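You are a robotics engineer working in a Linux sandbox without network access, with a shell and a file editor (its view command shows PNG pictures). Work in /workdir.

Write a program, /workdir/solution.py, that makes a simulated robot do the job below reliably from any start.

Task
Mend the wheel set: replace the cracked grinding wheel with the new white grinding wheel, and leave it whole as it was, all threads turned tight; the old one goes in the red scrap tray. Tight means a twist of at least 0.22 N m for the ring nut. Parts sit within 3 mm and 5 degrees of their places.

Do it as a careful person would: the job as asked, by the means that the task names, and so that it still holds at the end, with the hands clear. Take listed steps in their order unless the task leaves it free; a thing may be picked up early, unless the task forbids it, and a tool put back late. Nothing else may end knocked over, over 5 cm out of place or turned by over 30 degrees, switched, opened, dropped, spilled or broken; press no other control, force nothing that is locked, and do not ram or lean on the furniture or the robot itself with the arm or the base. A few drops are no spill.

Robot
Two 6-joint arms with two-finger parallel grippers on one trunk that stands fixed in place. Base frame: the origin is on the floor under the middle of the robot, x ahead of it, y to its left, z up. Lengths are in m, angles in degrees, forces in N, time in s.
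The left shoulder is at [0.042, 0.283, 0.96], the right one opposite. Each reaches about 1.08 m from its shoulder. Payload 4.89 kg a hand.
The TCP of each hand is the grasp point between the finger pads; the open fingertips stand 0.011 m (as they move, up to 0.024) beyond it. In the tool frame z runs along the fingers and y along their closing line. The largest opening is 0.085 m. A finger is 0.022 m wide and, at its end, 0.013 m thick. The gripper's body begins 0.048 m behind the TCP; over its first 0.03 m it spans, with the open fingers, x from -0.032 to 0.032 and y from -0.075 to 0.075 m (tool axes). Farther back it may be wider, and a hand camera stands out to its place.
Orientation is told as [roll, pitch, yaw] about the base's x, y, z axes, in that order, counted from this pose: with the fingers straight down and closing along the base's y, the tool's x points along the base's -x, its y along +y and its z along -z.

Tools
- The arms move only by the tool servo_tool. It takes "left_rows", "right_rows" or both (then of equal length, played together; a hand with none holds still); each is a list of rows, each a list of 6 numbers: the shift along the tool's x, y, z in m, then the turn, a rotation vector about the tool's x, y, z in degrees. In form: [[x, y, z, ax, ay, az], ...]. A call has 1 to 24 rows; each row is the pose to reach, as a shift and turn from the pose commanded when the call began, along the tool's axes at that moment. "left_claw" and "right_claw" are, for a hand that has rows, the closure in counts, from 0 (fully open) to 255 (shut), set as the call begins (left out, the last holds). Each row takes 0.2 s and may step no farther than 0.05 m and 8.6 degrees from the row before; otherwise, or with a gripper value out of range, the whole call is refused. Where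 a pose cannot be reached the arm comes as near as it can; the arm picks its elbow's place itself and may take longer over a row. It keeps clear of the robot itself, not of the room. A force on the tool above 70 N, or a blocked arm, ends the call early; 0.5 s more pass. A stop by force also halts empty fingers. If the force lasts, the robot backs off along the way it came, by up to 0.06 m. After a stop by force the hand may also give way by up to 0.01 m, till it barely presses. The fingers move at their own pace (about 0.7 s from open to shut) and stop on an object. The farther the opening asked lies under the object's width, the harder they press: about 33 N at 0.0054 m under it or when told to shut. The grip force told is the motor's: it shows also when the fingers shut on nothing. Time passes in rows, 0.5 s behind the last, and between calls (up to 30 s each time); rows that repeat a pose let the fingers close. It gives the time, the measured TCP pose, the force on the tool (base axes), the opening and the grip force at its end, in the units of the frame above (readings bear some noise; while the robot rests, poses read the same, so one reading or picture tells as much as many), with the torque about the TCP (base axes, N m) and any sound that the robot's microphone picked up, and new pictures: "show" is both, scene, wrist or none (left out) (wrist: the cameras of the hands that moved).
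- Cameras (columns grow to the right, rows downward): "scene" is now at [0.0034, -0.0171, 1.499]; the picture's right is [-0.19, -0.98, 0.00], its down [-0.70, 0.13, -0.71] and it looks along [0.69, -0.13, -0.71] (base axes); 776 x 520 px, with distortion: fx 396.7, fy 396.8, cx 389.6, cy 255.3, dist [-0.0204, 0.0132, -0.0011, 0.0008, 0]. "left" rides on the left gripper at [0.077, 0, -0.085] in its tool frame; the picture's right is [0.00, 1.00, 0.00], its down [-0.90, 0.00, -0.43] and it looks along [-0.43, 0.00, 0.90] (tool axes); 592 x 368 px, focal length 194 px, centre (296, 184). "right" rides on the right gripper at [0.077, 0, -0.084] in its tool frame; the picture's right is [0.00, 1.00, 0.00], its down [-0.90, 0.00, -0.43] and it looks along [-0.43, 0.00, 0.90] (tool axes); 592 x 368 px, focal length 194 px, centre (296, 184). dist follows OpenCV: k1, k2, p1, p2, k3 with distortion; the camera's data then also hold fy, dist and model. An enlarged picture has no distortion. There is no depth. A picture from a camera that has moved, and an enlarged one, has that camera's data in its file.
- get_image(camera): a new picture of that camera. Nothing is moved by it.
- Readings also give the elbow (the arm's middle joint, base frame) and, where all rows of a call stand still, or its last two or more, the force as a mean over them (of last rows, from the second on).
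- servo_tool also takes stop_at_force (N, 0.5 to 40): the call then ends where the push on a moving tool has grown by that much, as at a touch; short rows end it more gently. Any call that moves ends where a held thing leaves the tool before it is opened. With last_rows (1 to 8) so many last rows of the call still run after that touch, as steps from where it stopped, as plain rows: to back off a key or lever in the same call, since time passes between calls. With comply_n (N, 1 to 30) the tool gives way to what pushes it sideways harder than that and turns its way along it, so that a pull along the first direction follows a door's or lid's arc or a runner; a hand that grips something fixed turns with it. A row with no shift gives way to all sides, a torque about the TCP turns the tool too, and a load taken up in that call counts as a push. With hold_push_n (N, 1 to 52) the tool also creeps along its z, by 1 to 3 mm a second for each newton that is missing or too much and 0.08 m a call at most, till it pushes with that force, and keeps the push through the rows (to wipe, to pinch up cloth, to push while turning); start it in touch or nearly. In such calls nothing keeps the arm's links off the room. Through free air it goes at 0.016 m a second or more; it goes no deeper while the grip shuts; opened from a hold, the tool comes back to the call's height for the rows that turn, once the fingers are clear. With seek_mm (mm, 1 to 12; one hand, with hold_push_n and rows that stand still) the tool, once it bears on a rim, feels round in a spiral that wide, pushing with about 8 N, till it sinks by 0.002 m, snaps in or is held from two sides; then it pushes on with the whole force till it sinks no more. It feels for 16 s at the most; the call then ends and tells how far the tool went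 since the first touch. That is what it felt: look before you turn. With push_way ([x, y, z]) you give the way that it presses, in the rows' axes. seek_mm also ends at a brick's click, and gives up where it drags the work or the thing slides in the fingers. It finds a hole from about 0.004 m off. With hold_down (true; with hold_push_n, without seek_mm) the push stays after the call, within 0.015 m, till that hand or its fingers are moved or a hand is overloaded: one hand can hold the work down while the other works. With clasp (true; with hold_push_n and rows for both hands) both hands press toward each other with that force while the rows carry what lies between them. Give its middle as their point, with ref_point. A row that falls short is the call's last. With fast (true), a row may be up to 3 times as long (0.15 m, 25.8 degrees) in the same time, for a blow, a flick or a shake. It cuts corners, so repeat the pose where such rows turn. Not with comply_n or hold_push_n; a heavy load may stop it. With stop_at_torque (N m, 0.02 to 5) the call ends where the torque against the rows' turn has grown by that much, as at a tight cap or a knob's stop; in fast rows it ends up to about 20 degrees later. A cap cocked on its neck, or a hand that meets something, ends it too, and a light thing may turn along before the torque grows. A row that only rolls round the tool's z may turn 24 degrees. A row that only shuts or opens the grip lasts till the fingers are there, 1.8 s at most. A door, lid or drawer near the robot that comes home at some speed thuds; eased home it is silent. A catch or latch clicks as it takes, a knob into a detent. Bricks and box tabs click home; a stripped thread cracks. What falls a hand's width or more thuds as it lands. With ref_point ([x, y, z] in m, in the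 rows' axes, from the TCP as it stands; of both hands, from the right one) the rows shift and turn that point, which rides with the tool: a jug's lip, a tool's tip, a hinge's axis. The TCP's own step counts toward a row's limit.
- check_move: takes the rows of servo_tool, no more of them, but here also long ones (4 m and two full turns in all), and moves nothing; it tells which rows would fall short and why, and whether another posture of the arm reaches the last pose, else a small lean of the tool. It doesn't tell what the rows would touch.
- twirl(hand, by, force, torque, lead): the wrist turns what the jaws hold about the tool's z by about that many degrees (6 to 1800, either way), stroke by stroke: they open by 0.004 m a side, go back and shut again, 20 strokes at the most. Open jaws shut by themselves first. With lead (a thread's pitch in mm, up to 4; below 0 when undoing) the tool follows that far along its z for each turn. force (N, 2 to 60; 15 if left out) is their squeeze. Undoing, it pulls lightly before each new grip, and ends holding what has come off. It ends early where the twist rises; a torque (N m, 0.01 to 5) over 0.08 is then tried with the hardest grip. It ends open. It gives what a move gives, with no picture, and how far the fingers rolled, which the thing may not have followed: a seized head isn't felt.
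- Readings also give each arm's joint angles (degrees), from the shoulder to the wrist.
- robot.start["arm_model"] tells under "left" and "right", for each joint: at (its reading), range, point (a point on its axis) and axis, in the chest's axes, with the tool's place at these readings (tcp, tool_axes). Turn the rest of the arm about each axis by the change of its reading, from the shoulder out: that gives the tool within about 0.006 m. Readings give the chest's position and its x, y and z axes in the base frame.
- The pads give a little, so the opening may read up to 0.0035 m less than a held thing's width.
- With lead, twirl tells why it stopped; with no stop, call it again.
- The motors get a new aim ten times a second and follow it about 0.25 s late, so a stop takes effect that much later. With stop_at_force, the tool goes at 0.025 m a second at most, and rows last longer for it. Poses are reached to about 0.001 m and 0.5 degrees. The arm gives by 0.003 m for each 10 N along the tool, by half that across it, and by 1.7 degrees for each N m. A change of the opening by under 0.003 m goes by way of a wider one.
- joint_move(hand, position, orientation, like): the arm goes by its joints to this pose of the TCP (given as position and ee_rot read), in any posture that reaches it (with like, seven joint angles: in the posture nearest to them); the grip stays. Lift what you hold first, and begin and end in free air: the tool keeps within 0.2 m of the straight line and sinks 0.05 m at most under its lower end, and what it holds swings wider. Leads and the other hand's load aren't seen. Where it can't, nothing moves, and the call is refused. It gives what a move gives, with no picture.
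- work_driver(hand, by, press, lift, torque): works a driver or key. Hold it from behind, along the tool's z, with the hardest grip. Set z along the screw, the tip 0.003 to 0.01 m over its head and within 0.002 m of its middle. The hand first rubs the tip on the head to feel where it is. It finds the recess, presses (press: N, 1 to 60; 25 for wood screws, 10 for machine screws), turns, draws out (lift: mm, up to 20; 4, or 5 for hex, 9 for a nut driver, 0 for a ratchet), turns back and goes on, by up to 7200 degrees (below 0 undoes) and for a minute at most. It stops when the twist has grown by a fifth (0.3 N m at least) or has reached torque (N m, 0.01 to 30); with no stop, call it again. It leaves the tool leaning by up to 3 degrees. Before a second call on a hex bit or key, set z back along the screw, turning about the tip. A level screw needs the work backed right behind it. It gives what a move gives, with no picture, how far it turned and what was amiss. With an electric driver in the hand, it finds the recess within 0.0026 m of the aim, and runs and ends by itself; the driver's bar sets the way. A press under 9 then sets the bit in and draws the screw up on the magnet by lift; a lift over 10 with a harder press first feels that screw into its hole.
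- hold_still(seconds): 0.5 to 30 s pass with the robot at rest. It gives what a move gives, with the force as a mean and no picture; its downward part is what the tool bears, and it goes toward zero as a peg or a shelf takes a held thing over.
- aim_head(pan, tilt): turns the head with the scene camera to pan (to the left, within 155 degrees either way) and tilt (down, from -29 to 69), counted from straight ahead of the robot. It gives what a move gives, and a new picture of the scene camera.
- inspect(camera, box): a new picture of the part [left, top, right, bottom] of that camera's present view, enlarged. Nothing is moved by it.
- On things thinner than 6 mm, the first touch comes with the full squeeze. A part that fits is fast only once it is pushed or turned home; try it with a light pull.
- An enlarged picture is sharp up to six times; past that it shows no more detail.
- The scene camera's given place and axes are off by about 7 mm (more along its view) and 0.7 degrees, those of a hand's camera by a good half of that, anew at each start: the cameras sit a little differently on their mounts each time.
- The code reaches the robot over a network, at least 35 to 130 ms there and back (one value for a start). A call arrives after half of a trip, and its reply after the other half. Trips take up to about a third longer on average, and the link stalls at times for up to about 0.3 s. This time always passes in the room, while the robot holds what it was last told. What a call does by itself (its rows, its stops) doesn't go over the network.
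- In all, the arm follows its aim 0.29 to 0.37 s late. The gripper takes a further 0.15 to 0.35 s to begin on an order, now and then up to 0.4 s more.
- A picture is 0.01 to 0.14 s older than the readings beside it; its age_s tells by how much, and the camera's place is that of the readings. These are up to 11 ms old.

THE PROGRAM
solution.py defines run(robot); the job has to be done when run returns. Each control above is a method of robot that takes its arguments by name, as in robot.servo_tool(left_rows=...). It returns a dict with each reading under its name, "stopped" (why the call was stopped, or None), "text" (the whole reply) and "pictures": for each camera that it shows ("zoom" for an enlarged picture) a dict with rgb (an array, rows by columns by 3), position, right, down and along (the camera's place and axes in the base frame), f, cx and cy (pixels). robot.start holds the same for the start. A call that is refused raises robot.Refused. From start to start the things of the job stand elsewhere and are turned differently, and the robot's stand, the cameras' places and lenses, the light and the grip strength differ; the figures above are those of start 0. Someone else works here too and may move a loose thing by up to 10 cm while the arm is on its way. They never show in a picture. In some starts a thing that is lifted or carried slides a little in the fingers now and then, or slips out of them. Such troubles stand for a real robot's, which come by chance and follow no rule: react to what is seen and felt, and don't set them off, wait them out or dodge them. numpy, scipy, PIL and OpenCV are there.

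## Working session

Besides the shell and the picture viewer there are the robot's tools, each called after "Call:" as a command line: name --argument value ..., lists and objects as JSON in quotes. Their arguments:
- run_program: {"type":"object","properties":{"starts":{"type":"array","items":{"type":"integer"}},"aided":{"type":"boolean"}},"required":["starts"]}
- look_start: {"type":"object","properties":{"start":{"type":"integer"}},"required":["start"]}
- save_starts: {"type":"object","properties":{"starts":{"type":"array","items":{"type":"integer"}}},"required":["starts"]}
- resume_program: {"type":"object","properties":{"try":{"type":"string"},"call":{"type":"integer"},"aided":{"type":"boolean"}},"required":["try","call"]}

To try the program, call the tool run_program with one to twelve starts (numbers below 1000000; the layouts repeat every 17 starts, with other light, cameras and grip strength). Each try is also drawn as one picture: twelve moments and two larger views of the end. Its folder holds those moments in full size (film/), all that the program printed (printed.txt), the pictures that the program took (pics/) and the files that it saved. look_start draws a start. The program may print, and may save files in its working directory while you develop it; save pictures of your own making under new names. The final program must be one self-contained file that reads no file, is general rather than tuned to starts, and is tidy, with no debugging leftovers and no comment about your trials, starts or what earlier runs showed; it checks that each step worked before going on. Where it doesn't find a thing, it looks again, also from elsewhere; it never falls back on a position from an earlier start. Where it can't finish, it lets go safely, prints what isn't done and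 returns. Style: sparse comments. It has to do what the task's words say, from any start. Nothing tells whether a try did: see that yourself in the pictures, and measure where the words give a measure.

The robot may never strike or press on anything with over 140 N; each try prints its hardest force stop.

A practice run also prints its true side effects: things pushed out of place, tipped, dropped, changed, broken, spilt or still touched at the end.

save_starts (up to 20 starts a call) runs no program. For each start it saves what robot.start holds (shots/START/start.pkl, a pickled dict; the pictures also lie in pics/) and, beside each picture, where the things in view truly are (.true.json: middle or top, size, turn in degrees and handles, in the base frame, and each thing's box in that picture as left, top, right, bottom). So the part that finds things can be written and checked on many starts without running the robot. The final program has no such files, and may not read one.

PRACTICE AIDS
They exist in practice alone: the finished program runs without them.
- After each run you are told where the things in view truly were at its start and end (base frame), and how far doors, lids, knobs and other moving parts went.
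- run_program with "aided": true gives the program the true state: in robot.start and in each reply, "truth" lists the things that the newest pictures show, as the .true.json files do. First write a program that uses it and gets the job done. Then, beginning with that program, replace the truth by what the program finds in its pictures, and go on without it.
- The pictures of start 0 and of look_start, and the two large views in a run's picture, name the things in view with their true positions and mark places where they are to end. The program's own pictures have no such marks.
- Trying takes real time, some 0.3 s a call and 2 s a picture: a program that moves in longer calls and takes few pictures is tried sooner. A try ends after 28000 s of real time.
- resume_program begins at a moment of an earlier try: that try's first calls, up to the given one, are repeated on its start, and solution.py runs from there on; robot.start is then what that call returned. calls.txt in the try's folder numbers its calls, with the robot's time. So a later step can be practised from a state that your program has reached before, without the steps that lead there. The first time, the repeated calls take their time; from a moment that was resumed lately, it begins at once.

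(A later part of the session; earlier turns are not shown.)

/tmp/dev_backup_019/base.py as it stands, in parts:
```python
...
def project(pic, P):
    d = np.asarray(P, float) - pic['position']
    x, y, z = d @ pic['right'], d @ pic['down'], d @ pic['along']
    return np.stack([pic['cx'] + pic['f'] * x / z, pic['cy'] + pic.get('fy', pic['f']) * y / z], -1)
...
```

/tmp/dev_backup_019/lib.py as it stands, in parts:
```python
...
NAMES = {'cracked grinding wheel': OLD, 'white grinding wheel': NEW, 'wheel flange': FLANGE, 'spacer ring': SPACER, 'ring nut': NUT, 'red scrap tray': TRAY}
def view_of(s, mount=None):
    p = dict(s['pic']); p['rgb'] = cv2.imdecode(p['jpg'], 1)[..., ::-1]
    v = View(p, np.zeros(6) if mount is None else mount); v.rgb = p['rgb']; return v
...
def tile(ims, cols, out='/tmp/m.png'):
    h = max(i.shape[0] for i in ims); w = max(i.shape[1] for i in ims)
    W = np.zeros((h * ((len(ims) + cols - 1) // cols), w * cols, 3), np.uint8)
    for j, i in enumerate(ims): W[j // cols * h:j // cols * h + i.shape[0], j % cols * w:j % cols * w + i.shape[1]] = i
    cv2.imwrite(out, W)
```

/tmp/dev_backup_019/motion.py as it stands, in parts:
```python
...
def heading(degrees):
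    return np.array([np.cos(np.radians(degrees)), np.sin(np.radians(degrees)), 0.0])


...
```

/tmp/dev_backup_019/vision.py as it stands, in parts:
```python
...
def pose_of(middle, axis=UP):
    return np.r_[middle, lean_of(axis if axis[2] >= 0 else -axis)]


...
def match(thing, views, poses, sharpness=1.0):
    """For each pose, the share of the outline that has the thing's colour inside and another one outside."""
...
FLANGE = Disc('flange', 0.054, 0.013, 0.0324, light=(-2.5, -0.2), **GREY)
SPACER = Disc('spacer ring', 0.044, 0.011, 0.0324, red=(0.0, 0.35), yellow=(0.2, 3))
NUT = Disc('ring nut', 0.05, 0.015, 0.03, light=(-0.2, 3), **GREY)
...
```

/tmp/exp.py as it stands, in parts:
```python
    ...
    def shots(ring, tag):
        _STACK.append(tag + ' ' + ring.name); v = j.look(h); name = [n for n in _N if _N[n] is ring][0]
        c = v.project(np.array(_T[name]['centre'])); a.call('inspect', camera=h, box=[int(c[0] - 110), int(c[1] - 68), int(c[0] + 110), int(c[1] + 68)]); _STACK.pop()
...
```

```bash
cd /workdir && sed -n 420,900p dev/job.py
```

```text
        for share in np.linspace(0, 1, rows + 1):
            swing = turn(UP * spin * share) @ turn(righting * share)
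            middle = pose[:3] + (goal[:3] - pose[:3]) * share
            step = {hand: (middle + swing @ (place - pose[:3]), swing @ axes) for hand, (place, axes) in grips.items()}
            points = np.vstack([(disc_points(disc, pose) - pose[:3]) @ swing.T + middle] +
                               [hand_points(arms.opening(hand)) @ axes.T + place for hand, (place, axes) in step.items()])
            near = np.linalg.norm(points[:, None, :2] - posts[:, :2], axis=2) < posts[:, 2] + 0.012
            floors = np.where(near, posts[:, 4], self.top + TRAY.thickness * (disc.is_wheel and len(hands) == 1)).max(1)
            needs.append(middle[2] + (floors - points[:, 2]).max() + 0.01)
            steps.append((step, middle))
        order = np.arange(rows + 1)
        heights = (np.array(needs) - 0.018 * np.abs(order[:, None] - order)).max(1)
        heights[0], heights[-1] = max(heights[0], pose[2]), max(heights[-1], goal[2] + 0.01)
        path = [{hand: (place + UP * (height - middle[2]), axes) for hand, (place, axes) in step.items()}
                for (step, middle), height in zip(steps, heights)]
        lifted = not arms.move(path[0], step=0.006, rest=1) and self.still_holds(disc, hands)
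        if lifted and not arms.play({hand: [step[hand] for step in path[1:] + path[-1:] * 2] for hand in hands}):
            self.poses[disc] = pose_of(at(goal, heights[-1]))
            return self.still_holds(disc, hands)
        self.poses[disc] = pose_of(pose[:3] + np.mean([arms.pose(hand)[0] - grips[hand][0] for hand in hands], axis=0))
        return False

    def still_holds(self, disc, hands):
        if len(hands) == 1:
            return self.holds(hands[0], self.grip_width(disc))
        return all(self.arms.force(hand)[1] * SIDE[hand] > 8 for hand in hands)

    def back_off(self, hand):
        position, axes = self.arms.aim[hand]
        self.arms.go(hand, position - axes[:, 2] * 0.03, step=0.01)
        self.rise(hand)

    def let_go(self, disc, hands):
        arms = self.arms
        if len(hands) == 1:
            self.loosen(disc, hands[0])
            self.back_off(hands[0])
        else:
            self.load = None
            wide = {hand: (arms.pose(hand)[0] + [0, 0.012 * SIDE[hand], 0], arms.aim[hand][1]) for hand in hands}
            if arms.move(wide, step=0.003):
                arms.move(wide, step=0.003)
            self.rise(*hands)

    def shift(self, hands, by, **options):
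        return self.arms.move({hand: (self.arms.aim[hand][0] + by, self.arms.aim[hand][1]) for hand in hands}, **options)

    def set_down(self, disc, hands):
        """Lowers a disc, if it is still held, until it touches something, and lets go."""
        pose, empty = self.poses[disc], self.arms.opening(hands[0]) < 0.005
        self.poses[disc] = self.level(pose, disc)
        if empty:
            self.load = None
            self.back_off(hands[0])
            return
        if self.still_holds(disc, hands):
            self.shift(hands, UP * (self.poses[disc][2] - pose[2] - 0.002), step=0.002, rest=1, stop_at_force=4)
        self.let_go(disc, hands)

    def put_down(self, disc, hands, goal, yaw=None):
        """Carries a held disc to a place and lets go of it there. False if it did not get there."""
        arrived = self.carry(disc, hands, goal, yaw)
        self.set_down(disc, hands)
        return arrived

    def lay_aside(self, disc, hands):
        return self.put_down(disc, hands, self.level(self.free_spot(disc), disc), None if disc.is_wheel else 0)

    def on_bench(self, disc):
        return abs(self.poses[disc][2] - self.level(self.hub, disc)[2]) < 0.001 and tilt_of(self.poses[disc]) < 1

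    def on_shaft(self, disc, pose):
        """Whether the shaft is in the bore. A wheel may hang on its tip; a ring has to be nearly level."""
        if disc.is_wheel:
            return apart(pose, self.hub) < 0.014
        low = pose[2] < self.top + SHAFT_TOP + disc.thickness / 2 + (0.001 if disc is NUT else -0.003)
        return low and apart(pose, self.hub) < 0.004 and tilt_of(pose) < 12

    def grip_on_hub(self, ring, bottom, yaw=0):
        """Grips the ring whose underside is at this height on the shaft, clear of the part below."""
        arms, hand, width = self.arms, self.hand, 2 * ring.radius
        goal = at(self.hub, bottom + 0.0018 + tip_reach(width)), down(yaw)
        self.poses[ring] = pose_of(at(self.hub, bottom + ring.thickness / 2))
        if np.linalg.norm(arms.aim[hand][0] - goal[0]) < 0.01 and arms.opening(hand) > width + 0.008:
            stopped = arms.roll(hand, yaw_of(arms.aim[hand][1]) - yaw) or arms.settle({hand: goal}, step=0.01)
        else:
            stopped = self.travel({hand: goal}, width + 0.018)
        if not stopped and self.grip(ring, hand):
            return True
        self.let_go(ring, [hand])
        return False

    def nut_bottom(self):
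        return self.arms.pose(self.hand)[0][2] - tip_reach(2 * NUT.radius) - 0.0018

    def nut_is_free(self):
        """Tries the held nut with a light pull."""
        before = self.nut_bottom()
        self.shift([self.hand], UP * 0.003, rest=3)
        free = self.nut_bottom() - before > 0.0015
        self.shift([self.hand], UP * -0.003, rest=1)
        return free

    def unscrew(self, bottom):
        """Undoes the nut, whose underside is at this height. True if it ends free in the hand."""
        for _ in range(12):
            if not self.grip_on_hub(NUT, bottom, -STROKE / 2):
                return False
            self.arms.roll(self.hand, -STROKE, -LEAD, rest=2)
            bottom = min(bottom + LEAD, self.top + SHAFT_TOP - 0.001)
            self.poses[NUT] = pose_of(at(self.hub, bottom + NUT.thickness / 2))
            if bottom > self.top + SHAFT_TOP - 0.003 and self.nut_is_free():
                return True
            self.loosen(NUT, self.hand)
        raise Stuck('the ring nut does not come off')

    def feel_bottom(self, ring):
        """The height of the underside of a ring that is on the shaft."""
        return self.feel(self.poses[ring][2] + ring.thickness / 2) - ring.thickness

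    def loose_on_hub(self, ring, bottom):
        return self.unscrew(bottom) if ring is NUT else self.grip_on_hub(ring, bottom)

    def take_off(self, ring, bottom=None):
        self.loose_on_hub(ring, self.top + SEATS[ring] if bottom is None else bottom)
        for _ in range(TRIES):
            if self.load:
                self.lay_aside(*self.load)
            pose = self.find(ring)
            if self.on_bench(ring) and apart(pose, self.free_spot(ring)) < 0.03:
                return
            if self.on_shaft(ring, pose):
                self.loose_on_hub(ring, self.feel_bottom(ring))
            else:
                self.pick(ring, self.hand_for(pose))
        raise Stuck(f'the {ring.name} could not be laid aside')

    def balance(self):
        """Turns and shifts the clasping hands until all four fingers bear alike; on two, a wheel would swing."""
        arms = self.arms
        for _ in range(8):
            excess = np.mean([arms.force(hand)[1] * SIDE[hand] for hand in HANDS]) - CLASP_FORCE
            twists = {hand: arms.last[hand + '_wrist_torque'][2] for hand in HANDS}
            if not self.still_holds(NEW, HANDS) or abs(excess) < 4 and max(map(abs, twists.values())) < 0.25:
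                break
            arms.move({hand: (position + [0, SIDE[hand] * excess * 0.0003, 0], turn(UP * 1.7 * twists[hand]) @ axes)
                       for hand, (position, axes) in arms.aim.items()}, rest=3)
        return self.still_holds(NEW, HANDS)

    def clasp(self, wheel):
        """Takes a level wheel between both hands. False if it is no longer there."""
        arms, pose = self.arms, self.poses[wheel]
        above, beside = (clasp_poses(pose[:3] + UP * height, wheel.radius + 0.008) for height in (0.03, 0))
        if not self.travel(above, CLASP_OPENING) and self.still_there(wheel, self.hand):
            if not arms.settle(beside, within=0.001, step=0.005, stop_at_force=8):
                arms.move(clasp_poses(pose[:3], wheel.radius - 0.01), step=0.003, rest=3)
                if self.balance() and not self.shift(HANDS, UP * 0.004, rest=3) and self.balance():
                    self.poses[wheel], self.load = pose_of(pose[:3] + UP * 0.004), (wheel, HANDS)
                    return True
                self.let_go(wheel, HANDS)
        self.rise(*HANDS)
        return False

    def align(self, wheel):
        """Looks at the clasped wheel and brings it level over the shaft."""
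        for attempt in range(5):
            if not self.balance():
                return False
            view, guess = self.look(self.hand), self.poses[wheel]
            pose, score = search(wheel, [view], guess[:3] - [0.02, 0.02, 0.04], guess[:3] + [0.02, 0.02, 0.01], lean=15)
            if score < 0.35:
                return False
            pose = self.poses[wheel] = refine(wheel, [view], pose)
            if apart(pose, self.hub) < 0.001 and tilt_of(pose) < 1.5 or attempt == 4:
                return True
            goal, swing = at(self.hub, max(pose[2], guess[2])), turn(-pose[3:] * (tilt_of(pose) > 1.5))
            aims = {hand: (goal + swing @ (position - pose[:3]), swing @ axes)
                    for hand, (position, axes) in self.arms.aim.items()}
            if self.arms.move(aims, step=0.004, rest=3):
                return False
            self.poses[wheel] = pose_of(goal)

    def in_tray(self, pose):
        tray = self.poses[TRAY]
        inside = np.abs(turn(-tray[3:]) @ (pose[:3] - tray[:3]))[:2] < TRAY.half - OLD.radius + 0.003
        return inside.all() and tilt_of(pose) < 5 and pose[2] < self.top + TRAY_FLOOR + OLD.thickness

    def scrap_wheel(self):
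        for _ in range(TRIES):
            tray, pose = self.find_tray(), self.find(OLD)
            if self.in_tray(pose):
                return
            if self.on_shaft(OLD, pose):
                if tilt_of(pose) > 3:
                    self.press_down(OLD)
                elif self.clasp(OLD):
                    self.lay_aside(OLD, HANDS)
            else:
                hand = nearer_hand(pose, tray)
                if self.pick(OLD, hand):
                    self.put_down(OLD, [hand], self.level(tray, OLD, TRAY_FLOOR))
        raise Stuck('the cracked wheel is not in the tray')

    def press_down(self, disc):
        """Presses a part down the shaft, high side first."""
        axis = axis_of(self.poses[disc])
        yaw = np.degrees(np.arctan2(axis[1], axis[0])) % 180 - 90
        self.feel(self.top + SEATS[disc] + disc.thickness, yaw, 20, 0.06 if disc.is_wheel else 0.034)

    def is_home(self, disc):
        """Whether a part shows all round at its seat, and is felt at its height both ways."""
        seat = self.seat(disc)
        face = seat[:3] + UP * disc.thickness / 2
        for yaw in (90, -90):
            view = self.look_at(seat, yaw)
            near_half = face + ROUND[ROUND @ (view.position - face) > 0] * (disc.radius + disc.inner) / 2
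            if sample(view.looks_like(disc), view.project(near_half)[None]).mean() < 0.6:
                return False
        if any(abs(self.feel(face[2], yaw, 6) - face[2]) > 0.0018 for yaw in (-90, 0)):
            return False
        self.poses[disc] = seat
        return True

    def lower_wheel(self):
        """Clasps the white wheel and lowers it over the shaft. False if it did not get that far."""
        if not self.clasp(NEW):
            return False
        seat = self.seat(NEW)
        if not (self.carry(NEW, HANDS, seat) and self.align(NEW)):
            self.set_down(NEW, HANDS)
            return False
        self.shift(HANDS, UP * (seat[2] - self.poses[NEW][2]), step=0.003, rest=1, stop_at_force=12)
        self.poses[NEW] = seat
        self.let_go(NEW, HANDS)
        return True

    def mount_wheel(self):
        for _ in range(TRIES):
            pose = self.find(NEW)
            if self.on_shaft(NEW, pose):
                self.press_down(NEW)
                if self.is_home(NEW):
                    return
            elif self.on_bench(NEW) and apart(pose, self.free_spot(NEW)) < 0.02:
                if self.lower_wheel() and self.is_home(NEW):
                    return
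            else:
                hand = nearer_hand(pose, self.free_spot(NEW))
                if self.pick(NEW, hand):
                    self.lay_aside(NEW, [hand])
        raise Stuck('the white wheel is not on the hub')

    def in_hand(self, ring):
        """Where a held ring should be, and where the camera shows it. It can slide and swivel between the pads."""
        view, (position, axes) = self.look(self.hand), self.arms.pose(self.hand)
        held = pose_of(position + axes[:, 2] * (tip_reach(2 * ring.radius) + 0.0015 - ring.thickness / 2), -axes[:, 2])
        seen = fit_edges(ring, [view], lambda values: held + np.r_[values[:3], 0, values[3], 0], [0.005, 0.002, 0.005, 5])
        return held, np.r_[seen[0], held[1], seen[2:]] if support(ring, [view], seen) > 0.45 else held

    def thread_on(self, ring):
        """Brings a held ring over the shaft and lowers it. False if it was lost or has slid too far."""
        arms, hand = self.arms, self.hand
        seat = self.seat(ring) + np.r_[UP * 0.007 * (ring is NUT), 0, 0, 0]
        if not self.carry(ring, [hand], seat, 0):
            self.set_down(ring, [hand])
            return False
        held, pose = self.in_hand(ring)
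        if tilt_of(pose) > 10 or apart(pose, held) > 0.007:
            self.shift([hand], UP * 0.012)
            self.poses[ring] = pose_of(held[:3] + UP * 0.012)
            self.lay_aside(ring, [hand])
            return False
        height = max(pose[2], self.top + SHAFT_TOP + 0.006 + ring.thickness / 2)
        arms.settle({hand: (arms.pose(hand)[0] + at(self.hub, height) - pose[:3], down())}, step=0.004)
        self.shift([hand], UP * (seat[2] - height - 0.002), step=0.003, rest=1, stop_at_force=4 if ring is NUT else 10)
        self.poses[ring] = seat
        if ring is NUT:
            self.loosen(ring, hand)
        else:
            self.let_go(ring, [hand])
        return True

    def bring_ring(self, ring):
        """Takes a ring that was just found to the shaft. One that lies badly is only laid flat within reach."""
        pose, hand = self.poses[ring], self.hand_for(self.poses[ring])
        if not self.pick(ring, hand):
            return False
        if hand == self.hand and tilt_of(pose) < 6 and self.arms.aim[hand][1][2, 2] < -0.99:
            return self.thread_on(ring)
        self.lay_aside(ring, [hand])
        return False

    def mount_ring(self, ring):
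        for _ in range(TRIES):
            if self.on_shaft(ring, self.find(ring)):
                self.press_down(ring)
            elif not self.bring_ring(ring):
                continue
            if self.is_home(ring):
                return
        raise Stuck(f'the {ring.name} is not in its place')

    def mount_nut(self):
        for _ in range(TRIES):
            if self.on_shaft(NUT, self.find(NUT)):
                if self.screw_on(self.feel_bottom(NUT)):
                    return
                self.take_off(NUT, self.feel_bottom(NUT))
            elif self.bring_ring(NUT) and self.screw_on(self.top + SHAFT_TOP - 0.002):
                return
        raise Stuck('the ring nut is not tight')

    def twist(self):
        readings = [self.arms.call('hold_still', seconds=0.5)[self.hand + '_wrist_torque'][2] for _ in range(4)]
        return float(np.mean(readings))

    def screw_on(self, bottom):
        """Runs the nut down from this height of its underside and tightens it. True if it is tight and home."""
        arms, hand, home, caught = self.arms, self.hand, self.top + SEATS[NUT], False
        for stroke in range(11):
            if not self.grip_on_hub(NUT, bottom, STROKE / 2):
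                break
            if not caught:
                self.shift([hand], UP * -0.001)
            snug = arms.roll(hand, STROKE, LEAD, step_turn=12, rest=2, stop_at_torque=0.15)
            caught = caught or snug or not self.nut_is_free()
            if caught:
                bottom = home if snug else max(home, bottom - LEAD)
            self.loosen(NUT, hand)
            if snug and self.tighten():
                return True
            if not caught and stroke == 2:
                break
        self.let_go(NUT, [hand])
        return False

    def tighten(self):
        arms, hand, home = self.arms, self.hand, self.top + SEATS[NUT]
        twist = 0.0
        if self.grip_on_hub(NUT, home, 60):
            idle = self.twist()
            for _ in range(30):
                arms.roll(hand, 3.0, rest=2)
                if arms.last[hand + '_wrist_torque'][2] - idle > 0.24:
                    twist, before = self.twist(), twist
                    if twist > 0.34 or 0.27 < twist < before + 0.01:
                        break
        self.let_go(NUT, [hand])
        top = self.top + STACK_TOP
        return twist > 0.27 and abs(self.feel(top) - top) < 0.0015

    def mend(self):
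        steps = [('look the bench over', self.survey)]
        steps += [(f'take off the {ring.name}', partial(self.take_off, ring)) for ring in (NUT, SPACER, FLANGE)]
        steps += [('scrap the cracked wheel', self.scrap_wheel), ('fit the white wheel', self.mount_wheel)]
        steps += [(f'fit the {ring.name}', partial(self.mount_ring, ring)) for ring in (FLANGE, SPACER)]
        steps += [('screw on the ring nut', self.mount_nut), ('check the tray', self.scrap_wheel)]
        for index, (_, step) in enumerate(steps):
            try:
                step()
            except (Stuck, self.arms.robot.Refused) as trouble:
                print(f'Stopped: {trouble}. Not done:', ', '.join(name for name, _ in steps[index:]) + '.')
                if self.load:
                    self.set_down(*self.load)
                break
        else:
            print('The white wheel is on, the ring nut is tight and the cracked wheel is in the tray.')
        self.rest(*HANDS)


def run(robot):
    Job(robot).mend()
```

```bash
cd /workdir && cat dev/harness.py dev/inject.py dev/tr.sh dev/inj.sh dev/show.py dev/lib.py; cat /tmp/t4.py
```

```text
# ---- practice harness (not part of the final program) ----
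import pickle, sys, traceback
np.set_printoptions(precision=4, suppress=True, linewidth=220)
_N = {'cracked grinding wheel': OLD, 'white grinding wheel': NEW, 'wheel flange': FLANGE, 'spacer ring': SPACER, 'ring nut': NUT, 'red scrap tray': TRAY}
_LOG = open('trace.txt', 'w'); _T = {}; _SHOTS = []; _D = [0]; _J = []; _C = [0]; _STACK = []; _KEYS = set()
def _p(*a): print('  ' * _D[0] + ' '.join(str(x) for x in a), file=_LOG, flush=True)
def _f(x):
    if isinstance(x, (Disc, Tray)): return x.name
    if isinstance(x, np.ndarray) and x.size <= 6: return str(x.round(4).tolist()) if x.size != 6 else '%s t%.1f' % (x[:3].round(4).tolist(), tilt_of(x))
    if isinstance(x, (float, np.floating)): return '%.4f' % x
    if isinstance(x, (tuple, list)): return '(' + ', '.join(_f(y) for y in x) + ')'
    if isinstance(x, (str, int, bool, np.bool_, type(None))): return str(x)
    return '.'
def _upd(o):
    for t in o.get('truth', []):
        if 'centre' not in t: continue
        old = _T.get(t['name'])
        if old is not None and (np.linalg.norm(np.array(old['centre']) - t['centre']) > 0.0018 or abs(old['tilt'] - t['tilt']) > 1): _p('   TRUTH', t['name'], t['centre'], t['yaw'], t['tilt'])
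        _T[t['name']] = t
def _err(th, pose):
    for n, x in _N.items():
        if x is th and n in _T and pose is not None: return 'err %s tilt %d' % (((pose[:3] - _T[n]['centre']) * 1000).round(1).tolist(), _T[n]['tilt'])
    return ''
_call = Arms.call
def _call2(self, name, **args):
    o = _call(self, name, **args); _C[0] += 1; _upd(o)
    for cam, p in (o.get('pictures') or {}).items():
        p = dict(p); p['jpg'] = cv2.imencode('.png', p.pop('rgb')[..., ::-1])[1]; cam = args.get('camera', cam)
        _SHOTS.append(dict(tag='/'.join(_STACK), cam=cam, pic=p, truth={k: dict(v) for k, v in _T.items()}, seen=[t['name'] for t in o.get('truth', [])], pose={h: self.pose(h) for h in HANDS}, opening={h: self.opening(h) for h in HANDS}, mount=_J[0].mounts[cam].copy(), top=_J[0].top, hub=_J[0].hub, stand=_J[0].stand, poses={k.name: v for k, v in _J[0].poses.items()}))
        _p('   pic', len(_SHOTS) - 1, cam)
    for k in o:
        if k not in _KEYS and not k.startswith('stopped') and 'reach' not in k: _KEYS.add(k); _C[0] > 1 and _p('   NEWKEY', k, str(o[k])[:80] if k not in ('truth', 'pictures') else '')
    if 'out of reach' in o.get('text', ''): _p('   REACH', [l for l in o['text'].split('\n') if 'out of reach' in l])
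    snd = [l for l in o.get('text', '').split('\n') if 'sound' in l or 'hear' in l]
    if o.get('stopped') or snd or _VERBOSE & set(s.split()[0] for s in _STACK[-1:]) and 'left_position' in o:
        hs = [h for h in HANDS if h + '_rows' in args] or [_J[0].hand]
        _p('   c%d t%.0f' % (_C[0], o.get('time_s', 0)), *['%s %s y%.0f F%s Tz%.2f g%.0f w%.4f' % (h[0], self.pose(h)[0].tolist(), yaw_of(self.pose(h)[1]), self.force(h).round(0).tolist(), o[h + '_wrist_torque'][2], o[h + '_grasp_force'], self.opening(h)) for h in hs], (o.get('stopped') or '')[8:75], *snd)
    return o
Arms.call = _call2
_VERBOSE = {'balance', 'carry', 'put_down', 'clasp', 'align', 'thread_on', 'lower_wheel', 'tighten', 'screw_on', 'pick'}
def _wrap(cls, name):
    fn = getattr(cls, name)
    def w(self, *a, **k):
        head = name + ' ' + ' '.join(_f(x) for x in a)
        _p(head); _D[0] += 1; _STACK.append(name + ' ' + ' '.join(x.name for x in a if isinstance(x, Disc)))
        try: r = fn(self, *a, **k)
        finally: _D[0] -= 1; _STACK.pop()
        extra = _err(a[0], self.poses.get(a[0])) + ' ' + _f(self.poses.get(a[0])) if name in ('find', 'align') else _err(TRAY, r) if name == 'find_tray' else _err(a[0], r[0]) + _err(a[0], r[1]) if name == 'in_hand' else ''
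        if r is not None: _p('  =>', name, _f(r), extra)
        if name == 'survey': _p('  hub', self.hub, 'top', self.top, 'hand', self.hand, _err(OLD, self.poses[OLD]), {c: (m * [1e3, 1e3, 1e3, 1, 1, 1]).round(1).tolist() for c, m in self.mounts.items()})
        return r
    setattr(cls, name, w)
for _n in 'survey find find_tray feel free_spot sight_wheel calibrate still_there'.split(): _wrap(Bench, _n)
for _n in 'pick plan_grip carry put_down in_hand unscrew balance nut_is_free take_off clasp align scrap_wheel press_down is_home lower_wheel bring_ring mount_nut mount_wheel thread_on mount_ring screw_on tighten'.split(): _wrap(Job, _n)
def _wrapf(name):
    fn = globals()[name]
    def w(th, *a, **k):
        r = fn(th, *a, **k); pose = r[0] if isinstance(r, tuple) else r if name != 'support' else None
        _p('   ' + name, th.name, _f(r), _err(th, pose)); return r
    globals()[name] = w
for _n in ('search', 'nudge', 'fit_edges', 'support'): _wrapf(_n)
def run(robot):
    _upd(robot.start); j = Job(robot); _J.append(j)
    try: j.mend(); _HOOK(j) if '_HOOK' in globals() else None
    except Exception: traceback.print_exc(); _p(traceback.format_exc())
    finally: pickle.dump(_SHOTS, open('shots.pkl', 'wb')); print('calls', _C[0], 'pics', len(_SHOTS), 'time', j.arms.last['time_s'])


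# ---- practice only: lets go of a carried part on purpose, to exercise the recoveries ----
_play = Arms.play; _INJ = dict(n=0, rng=None)
def _play2(self, paths, claws=None, **options):
    hands = list(paths); rows = len(paths[hands[0]])
    if _INJ['rng'] is None: _INJ['rng'] = np.random.default_rng([_SEED, int(1e4 * abs(self.robot.start['left_position'][0])), int(1e4 * abs(self.robot.start['right_position'][1]))])
    rng = _INJ['rng']
    if _STACK and _STACK[-1].startswith('carry') and sys._getframe(1).f_code.co_name == 'carry' and _INJ['n'] < _MAX and rng.random() < _P[len(hands) - 1]:
        _INJ['n'] += 1; k = int(rng.integers(1, rows)); job = _J[0]; disc = job.load[0]
        if any('thread_on' in s or 'lower_wheel' in s for s in _STACK) and rng.random() < _LATE: k = max(1, rows - int(rng.integers(2, 6)))
        elif not disc.is_wheel and not any('thread_on' in s for s in _STACK) and rng.random() < _EDGE:
            stopped = _play(self, paths)
            if stopped: return stopped
            h = hands[0]; p0 = self.aim[h][0]; _p('   INJECT EDGE', _STACK[-1])
            self.go(h, at(p0, job.top + 0.15)); self.go(h, at(p0, job.top + 0.15), down(90 * SIDE[h]) @ turn([0, 80, 0]))
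            self.go(h, at(p0, job.top + 0.045), step=0.005, stop_at_force=4); self.claw(h, 0); self.go(h, at(p0, job.top + 0.15)); self.go(h, at(p0, job.top + 0.15), down(), claw=255, rest=4)
            return 'the held thing left the tool'
        stopped = _play(self, {h: p[:k] for h, p in paths.items()})
        if stopped: return stopped
        _p('   INJECT', _STACK[-1], 'row', k, 'of', rows)
        if len(hands) == 1:
            h = hands[0]; _play(self, {h: [self.aim[h]]}, {h: counts(self.opening(h) + 0.012)}); _play(self, {h: [self.aim[h]]}, {h: 255})
        else: _play(self, {h: [(self.pose(h)[0] + [0, 0.002 * SIDE[h], 0], self.aim[h][1])] * 3 for h in hands})
        return 'the held thing left the tool'
    return _play(self, paths, claws, **options)
Arms.play = _play2
_SEED, _MAX, _P, _LATE, _EDGE = 2, 5, (0.35, 0.4), 0.9, 0.7
#!/bin/bash
# tr.sh run from-regex n [verbose]
f=/workdir/runs/$1/trace.txt
if [ -z "$4" ]; then X="pic [0-9]|fit_edges|plan_grip|free_spot| c[0-9]+ t[0-9]+ .*w0\.[0-9]+ *$"; else X="plan_grip|free_spot"; fi
awk -v r="$2" '$0~r{p=1} p' $f | grep -v -E "$X" | sed 's/the force on the tool changed by as much.*/FORCE/; s/the held thing left.*/LEFT/; s/\.0,/,/g; s/\.0\]/]/g; s/^ *//' | cut -c1-190 | head -${3:-100}
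#!/bin/bash
for r in /workdir/runs/$1_*; do echo "== ${r##*/}"; grep -E "INJECT|=> (carry|pick|clasp|align|is_home|still_there|screw_on|tighten|unscrew|balance) False|REACH|press_down|=> find " $r/trace.txt | sed 's/^ *//' | python3 -c "
import sys,re
inj=False
for l in sys.stdin:
    l=l.strip()
    if l.startswith('=> find'):
        m=re.search(r't([\d.]+) err \[(.*?)\] tilt (\d+)',l); e=max(abs(float(x)) for x in m[2].split(','))
        if inj or e>3 or float(m[1])>3: print('     ',l[:l.rindex('[')])
        inj=False
    elif 'carry False' in l:
        if not inj: print('   slip')
        inj=True
    else: print('  ',l[:100]); inj=True
"; done | cut -c1-110
exec(open('/workdir/dev/lib.py').read())
import sys
S=pickle.load(open(f'/workdir/runs/{sys.argv[1]}/shots.pkl','rb')); ims=[]
for i in sys.argv[3:]:
    im=cv2.imdecode(S[int(i)]['pic']['jpg'],1); im=cv2.resize(im,(592,int(im.shape[0]*592/im.shape[1])),interpolation=cv2.INTER_AREA)
    cv2.putText(im,i+' '+S[int(i)]['tag'].split('/')[-1],(4,14),0,0.5,(0,255,255),1); ims.append(im)
tile(ims,int(sys.argv[2]))
import pickle, json, time
exec(open('/workdir/dev/motion.py').read()); exec(open('/workdir/dev/vision.py').read())
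np.set_printoptions(precision=4, suppress=True, linewidth=200)
NAMES = {'cracked grinding wheel': OLD, 'white grinding wheel': NEW, 'wheel flange': FLANGE, 'spacer ring': SPACER, 'ring nut': NUT, 'red scrap tray': TRAY}
def view_of(s, mount=None):
    p = dict(s['pic']); p['rgb'] = cv2.imdecode(p['jpg'], 1)[..., ::-1]
    v = View(p, np.zeros(6) if mount is None else mount); v.rgb = p['rgb']; return v
def draw(v, items, scale=2, box=None, edges=False):
    im = cv2.resize(np.ascontiguousarray(v.rgb[..., ::-1]), None, fx=scale, fy=scale, interpolation=cv2.INTER_CUBIC)
    def dot(px, col):
        for x, y in px:
            if abs(x) < 5000 and abs(y) < 5000: cv2.circle(im, (int((x + .5) * scale), int((y + .5) * scale)), 0, col, -1)
    if edges: dot(v.edges()[0], (0, 255, 255))
    for th, pose in items:
        if pose is None: continue
        if th is TRAY: pts = th.wall()
        else: pts = np.vstack([np.array([heading(a) for a in range(0, 360, 4)]) * r + UP * h for r, h, _ in th.circles()])
        dot(v.project(pts @ turn(pose[3:]).T + pose[:3]), (255, 0, 255))
    if box is not None: im = im[int(box[1] * scale):int(box[3] * scale), int(box[0] * scale):int(box[2] * scale)]
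    return im
def tile(ims, cols, out='/tmp/m.png'):
    h = max(i.shape[0] for i in ims); w = max(i.shape[1] for i in ims)
    W = np.zeros((h * ((len(ims) + cols - 1) // cols), w * cols, 3), np.uint8)
    for j, i in enumerate(ims): W[j // cols * h:j // cols * h + i.shape[0], j % cols * w:j % cols * w + i.shape[1]] = i
    cv2.imwrite(out, W)
exec(open('/workdir/dev/lib.py').read()); exec(open('/workdir/dev/job.py').read())
import sys,glob
inv={v:k for k,v in NAMES.items()}
runs=['020_start39','020_start33','020_start35','020_start38'][int(sys.argv[1])::2]
for r in runs:
    S=pickle.load(open(f'/workdir/runs/{r}/shots.pkl','rb'))
    i=10
    while i<len(S)-1:
        a,b=S[i],S[i+1]
        if a['cam']==b['cam']!='scene' and a['tag']==b['tag'] and a['tag'].split('/')[-1].startswith('find ') and abs(abs(yaw_of(a['pose'][a['cam']][1]))-90)<3:
            views=[view_of(s,s['mount']) for s in (a,b)]
            B=Bench.__new__(Bench); B.hub,B.top,B.stand=a['hub'],a['top'],a['stand']; B.poses={t:a['poses'][t.name] for t in NAMES.values() if t.name in a['poses']}
            out=[]
            for d in SEATS:
                if not a['tag'].endswith(d.name) and RANDOM.random()<0.5: continue
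                p,sc=B.spot(d,views); t=b['truth'][inv[d]]; e=np.linalg.norm(p[:3]-t['centre'])
                out.append('%s%s %.2f e%.0f t%.0f/%d%s'%('*'*a['tag'].endswith(d.name),d.name.split()[0],sc,e*1e3,tilt_of(p),t['tilt'],' FALSE@%s'%((p[:3]-at(B.hub,B.top)).round(2).tolist()) if e>0.02 and sc>0.2 else ''))
            print(r,i,' | '.join(out),flush=True); i+=2
        else: i+=1
```

```bash
cd /workdir && ls runs | tail -14; ls runs/021_start52; grep -n "carry False" runs/021_start52/trace.txt; awk '/carry False/{p=1} p' runs/021_start52/trace.txt | grep -v -E "plan_grip|free_spot" | cut -c1-200 | tail -150 | head -150
```

```text
020_start40
020_start41
021_start42
021_start43
021_start44
021_start45
021_start46
021_start47
021_start48
021_start49
021_start50
021_start51
021_start52
021_start53
calls.txt
film
film.png
pics
printed.txt
shots.pkl
solution.py
trace.txt
91:      => carry False 
      => carry False 
       TRUTH ring nut [0.674, 0.135, 0.812] -80.0 90
       c76 t159 l [0.6821, 0.022, 0.8769] y78 F[-0.0, 0.0, 0.0] Tz0.01 g28 w0.0002 
    => put_down False 
  find ring nut
       TRUTH ring nut [0.638, 0.194, 0.745] 110.0 90
       TRUTH red scrap tray [0.719, 0.347, 0.735] -92.0 0
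       pic 15 left
       pic 16 left
       search ring nut ([0.678, -0.1188, 0.7784] t66.9, 0.3217) err [40.0, -312.8, 33.4] tilt 90
       pic 17 left
       search ring nut ([0.7283, 0.0717, 0.8245] t26.7, 0.2764) err [90.3, -122.3, 79.5] tilt 90
       fit_edges ring nut [0.7265, 0.0712, 0.8263] t28.7 err [88.5, -122.8, 81.3] tilt 90
       pic 18 left
       pic 19 left
       search ring nut ([0.7414, -0.0983, 0.7982] t82.7, 0.3386) err [103.4, -292.3, 53.2] tilt 90
       pic 20 left
       search ring nut ([0.7386, -0.1045, 0.7759] t76.1, 0.2689) err [100.6, -298.5, 30.9] tilt 90
       pic 21 scene
       pic 22 scene
       search ring nut ([0.7746, 0.1187, 0.7802] t35.6, 0.4684) err [136.6, -75.3, 35.2] tilt 90
       pic 23 left
       pic 24 left
       search ring nut ([0.7019, 0.032, 0.7772] t9.9, 0.3002) err [63.9, -162.0, 32.2] tilt 90
       pic 25 left
       search ring nut ([0.7017, 0.032, 0.7771] t10.9, 0.2905) err [63.7, -162.0, 32.1] tilt 90
       fit_edges ring nut [0.7034, 0.0319, 0.778] t12.4 err [65.4, -162.1, 33.0] tilt 90
       pic 26 left
       pic 27 left
       search ring nut ([0.7211, 0.0851, 0.8268] t77.6, 0.3341) err [83.1, -108.9, 81.8] tilt 90
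       pic 28 left
       search ring nut ([0.7234, 0.0813, 0.8235] t33.9, 0.2760) err [85.4, -112.7, 78.5] tilt 90
       fit_edges ring nut [0.7227, 0.0825, 0.8215] t30.3 err [84.7, -111.5, 76.5] tilt 90
       pic 29 left
       pic 30 left
       search ring nut ([0.6778, 0.0519, 0.7821] t16.5, 0.2810) err [39.8, -142.1, 37.1] tilt 90
       pic 31 left
       search ring nut ([0.7163, 0.0265, 0.7912] t39.5, 0.2780) err [78.3, -167.5, 46.2] tilt 90
       fit_edges ring nut [0.7169, 0.029, 0.791] t35.8 err [78.9, -165.0, 46.0] tilt 90
       pic 32 left
       pic 33 left
       search ring nut ([0.7276, 0.0786, 0.828] t24.9, 0.2716) err [89.6, -115.4, 83.0] tilt 90
       pic 34 left
       search ring nut ([0.7323, 0.0809, 0.8228] t30.0, 0.2662) err [94.3, -113.1, 77.8] tilt 90
       fit_edges ring nut [0.7304, 0.0804, 0.8253] t22.7 err [92.4, -113.6, 80.3] tilt 90
       pic 35 left
       pic 36 left
       search ring nut ([0.7283, 0.0716, 0.8257] t23.4, 0.3986) err [90.3, -122.4, 80.7] tilt 90
       pic 37 left
       search ring nut ([0.7242, 0.0799, 0.8148] t13.7, 0.3285) err [86.2, -114.1, 69.8] tilt 90
       fit_edges ring nut [0.7222, 0.081, 0.8176] t17.9 err [84.2, -113.0, 72.6] tilt 90
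       pic 38 left
       pic 39 left
       search ring nut ([0.7194, -0.0965, 0.7795] t88.0, 0.3832) err [81.4, -290.5, 34.5] tilt 90
       pic 40 left
       search ring nut ([0.7269, -0.0973, 0.778] t89.8, 0.3255) err [88.9, -291.3, 33.0] tilt 90
       pic 41 left
       pic 42 left
       search ring nut ([0.7233, 0.0828, 0.8198] t8.9, 0.4401) err [85.3, -111.2, 74.8] tilt 90
       pic 43 left
       search ring nut ([0.7327, 0.0812, 0.8211] t30.2, 0.3765) err [94.7, -112.8, 76.1] tilt 90
       fit_edges ring nut [0.7321, 0.081, 0.8217] t22.8 err [94.1, -113.0, 76.7] tilt 90
       pic 44 left
       pic 45 left
       search ring nut ([0.7335, -0.0946, 0.7928] t88.2, 0.3793) err [95.5, -288.6, 47.8] tilt 90
       pic 46 left
       search ring nut ([0.7189, -0.0985, 0.7768] t88.6, 0.2957) err [80.9, -292.5, 31.8] tilt 90
       pic 47 left
       pic 48 left
       search ring nut ([0.7184, -0.1595, 0.7667] t2.7, 0.4110) err [80.4, -353.5, 21.7] tilt 90
       pic 49 left
       search ring nut ([0.7633, -0.1848, 0.7812] t35.3, 0.2831) err [125.3, -378.8, 36.2] tilt 90
       fit_edges ring nut [0.7627, -0.186, 0.7795] t33.0 err [124.7, -380.0, 34.5] tilt 90
       pic 50 right
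       pic 51 right
       search ring nut ([0.7516, -0.2065, 0.7672] t46.2, 0.2854) err [113.6, -400.5, 22.2] tilt 90
       pic 52 right
       search ring nut ([0.7686, -0.1802, 0.769] t83.2, 0.2756) err [130.6, -374.2, 24.0] tilt 90
       pic 53 left
       pic 54 left
       search ring nut ([0.7273, -0.1137, 0.7683] t33.9, 0.2826) err [89.3, -307.7, 23.3] tilt 90
       pic 55 left
       search ring nut ([0.6722, 0.1265, 0.7951] t25.8, 0.2390) err [34.2, -67.5, 50.1] tilt 90
       fit_edges ring nut [0.673, 0.128, 0.797] t18.1 err [35.0, -66.0, 52.0] tilt 90
       pic 56 left
       pic 57 left
       search ring nut ([0.7087, 0.0311, 0.7818] t20.6, 0.2998) err [70.7, -162.9, 36.8] tilt 90
       pic 58 left
       search ring nut ([0.73, 0.0746, 0.7964] t9.8, 0.2882) err [92.0, -119.4, 51.4] tilt 90
       fit_edges ring nut [0.7288, 0.0761, 0.7979] t9.2 err [90.8, -117.9, 52.9] tilt 90
       pic 59 left
       pic 60 left
       search ring nut ([0.6629, -0.178, 0.776] t80.0, 0.3043) err [24.9, -372.0, 31.0] tilt 90
       pic 61 left
       search ring nut ([0.661, -0.1708, 0.7772] t73.2, 0.2928) err [23.0, -364.8, 32.2] tilt 90
       pic 62 left
       pic 63 left
       search ring nut ([0.6652, -0.1622, 0.7644] t89.2, 0.3315) err [27.2, -356.2, 19.4] tilt 90
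       pic 64 left
       search ring nut ([0.6652, -0.1713, 0.768] t87.8, 0.2921) err [27.2, -365.3, 23.0] tilt 90
       pic 65 left
       pic 66 left
       search ring nut ([0.758, 0.0924, 0.7558] t41.2, 0.2056) err [120.0, -101.6, 10.8] tilt 90
       pic 67 left
       search ring nut ([0.6525, 0.2063, 0.7611] t38.2, 0.1524) err [14.5, 12.3, 16.1] tilt 90
       pic 68 right
       pic 69 right
       search ring nut ([0.7737, -0.1703, 0.7567] t74.7, 0.3013) err [135.7, -364.3, 11.7] tilt 90
       pic 70 right
       search ring nut ([0.694, -0.2061, 0.7679] t78.8, 0.2470) err [56.0, -400.1, 22.9] tilt 90
       pic 71 right
       pic 72 right
       search ring nut ([0.7583, -0.1977, 0.7754] t38.1, 0.2973) err [120.3, -391.7, 30.4] tilt 90
       pic 73 right
       search ring nut ([0.6663, -0.1687, 0.7724] t84.7, 0.2821) err [28.3, -362.7, 27.4] tilt 90
```

```bash
cd /workdir && cat runs/021_start52/printed.txt; sed -n 70,95p runs/021_start52/trace.txt | cut -c1-200; python3 dev/show.py 021_start52 3 15 16 22 44 45 46 65 66 67
```

```text
Stopped: the ring nut is not to be found. Not done: take off the ring nut, take off the spacer ring, take off the flange, scrap the cracked wheel, fit the white wheel, fit the flange, fit the spacer ring, screw on the ring nut, check the tray.
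calls 223 pics 74 time 523.1
    => find [0.7182, -0.1592, 0.7674] t0.1 err [0.2, 0.8, 0.4] tilt 0 [0.7182, -0.1592, 0.7674] t0.1
  hub [0.7183 0.0805] top 0.7195944623025867 hand left err [0.3, 0.5, 0.1] tilt 0 {'scene': [6.1, 16.1, -15.2, 0.0, 0.0, 0.0], 'left': [0.6, -1.0, -7.5, 0.0, 0.1, -0.0], 'right': [-0.1, 4.6, -4.8, -0.
take_off ring nut
  unscrew 0.8106
       TRUTH ring nut [0.718, 0.08, 0.823] -105.0 0
    nut_is_free 
      => nut_is_free False 
       TRUTH ring nut [0.718, 0.08, 0.827] -105.0 0
    nut_is_free 
         TRUTH ring nut [0.718, 0.081, 0.83] -105.0 0
         TRUTH ring nut [0.718, 0.08, 0.827] -105.0 0
      => nut_is_free True 
    => unscrew True 
  free_spot ring nut
    => free_spot [0.6083, -0.0745] 
  put_down ring nut (left) [0.6083, -0.0745, 0.7271] t0.0 0
    carry ring nut (left) [0.6083, -0.0745, 0.7271] t0.0 0
         TRUTH ring nut [0.718, 0.081, 0.838] -105.0 0
         c74 t155 l [0.7184, 0.0808, 0.8533] y120 F[0.0, -0.0, -1.0] Tz0.00 g35 w0.0483 
         TRUTH ring nut [0.683, 0.08, 0.812] -80.0 90
         c75 t158 l [0.6827, 0.0207, 0.8475] y78 F[-0.0, -0.0, 1.0] Tz0.00 g28 w0.0002 in row 9 (left hand): the held thing left the tool; the commanded p
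      => carry False 
       TRUTH ring nut [0.674, 0.135, 0.812] -80.0 90
       c76 t159 l [0.6821, 0.022, 0.8769] y78 F[-0.0, 0.0, 0.0] Tz0.01 g28 w0.0002 
    => put_down False 
  find ring nut
```

View /tmp/m.png

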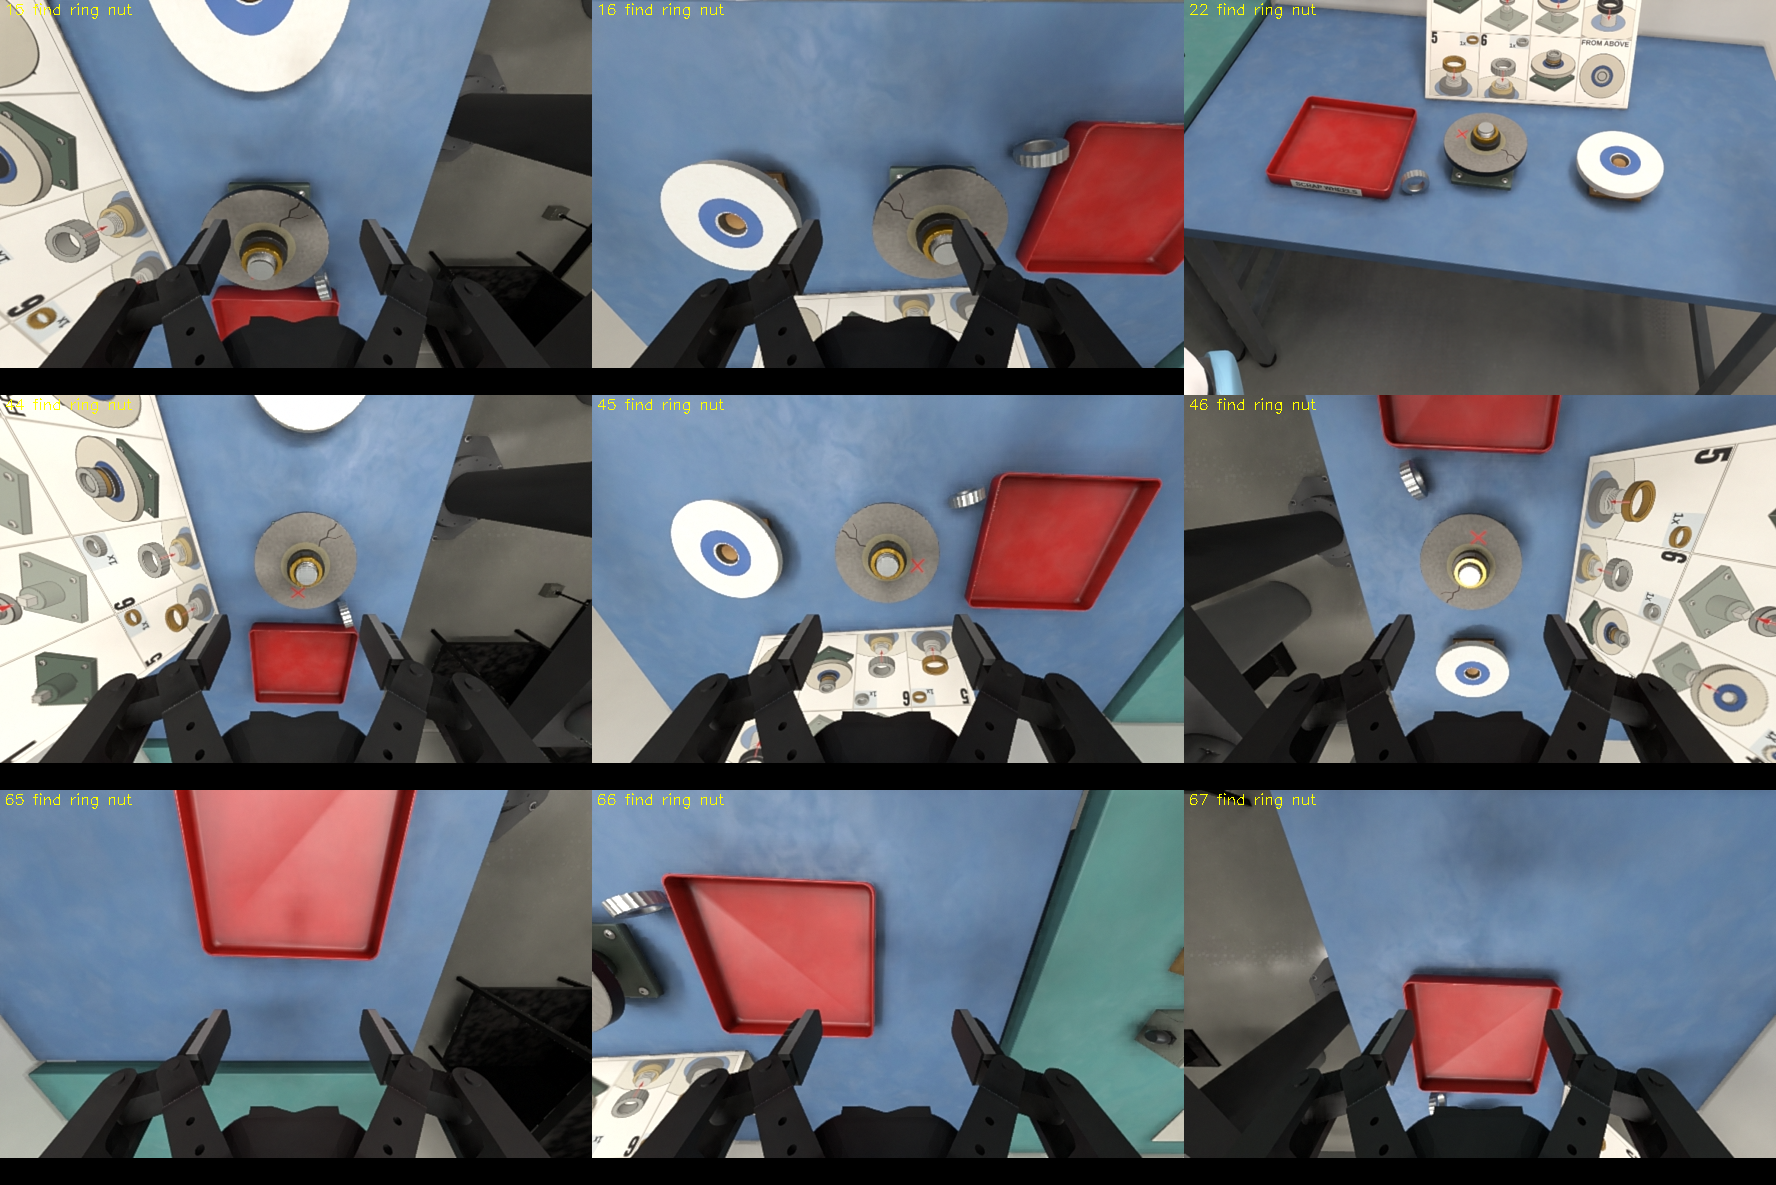

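```bash
cd /workdir && cat > /tmp/t5.py <<'EOF'
exec(open('/workdir/dev/lib.py').read()); exec(open('/workdir/dev/job.py').read())
import sys
inv={v:k for k,v in NAMES.items()}
ims=[]
for r,d,rng in (('021_start52',NUT,range(15,74)),('021_start51',FLANGE,range(19,66)),('021_start44',SPACER,range(10,120))):
    S=pickle.load(open(f'/workdir/runs/{r}/shots.pkl','rb')); n=0
    for i in rng:
        if i>=len(S): break
        s=S[i]; t=s['truth'][inv[d]]
        if t['tilt']<80 or inv[d] not in s['seen']: continue
        v=view_of(s,s['mount']); c=np.array(t['centre']); px=v.project(c[None])[0]
        if not(20<px[0]<v.light.shape[1]-20 and 20<px[1]<v.light.shape[0]-20): continue
        poses=np.array([pose_of(c,heading(a)) for a in range(0,180,5)])
        sc=match(d,[v],poses,0.6)
        dist=np.linalg.norm(c-v.position); h=int(0.05/dist*v.focal[0]*1.2)
        crop=cv2.getRectSubPix(np.ascontiguousarray(v.rgb[...,::-1]),(2*h,2*h),tuple(map(float,px))); crop=cv2.resize(crop,(170,170),interpolation=cv2.INTER_CUBIC)
        cv2.putText(crop,'%d %.2f a%d'%(i,sc.max(),5*sc.argmax()),(2,12),0,0.45,(0,255,255),1); n+=1
        if n<=22: ims.append(crop)
    print(r,t)
tile(ims,11)
EOF
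python3 /tmp/t5.py
```

```text
021_start52 {'name': 'ring nut', 'centre': [0.638, 0.194, 0.745], 'size': [0.05, 0.05, 0.015], 'yaw': 110.0, 'tilt': 90, 'foot_top_z': [0.71, 0.78]}
021_start51 {'name': 'wheel flange', 'centre': [0.646, -0.366, 0.747], 'size': [0.054, 0.054, 0.013], 'yaw': 0.0, 'tilt': 90, 'foot_top_z': [0.711, 0.783]}
021_start44 {'name': 'spacer ring', 'centre': [0.818, -0.02, 0.805], 'size': [0.044, 0.044, 0.011], 'yaw': 12.0, 'tilt': 180, 'foot_top_z': [0.8, 0.811]}
```

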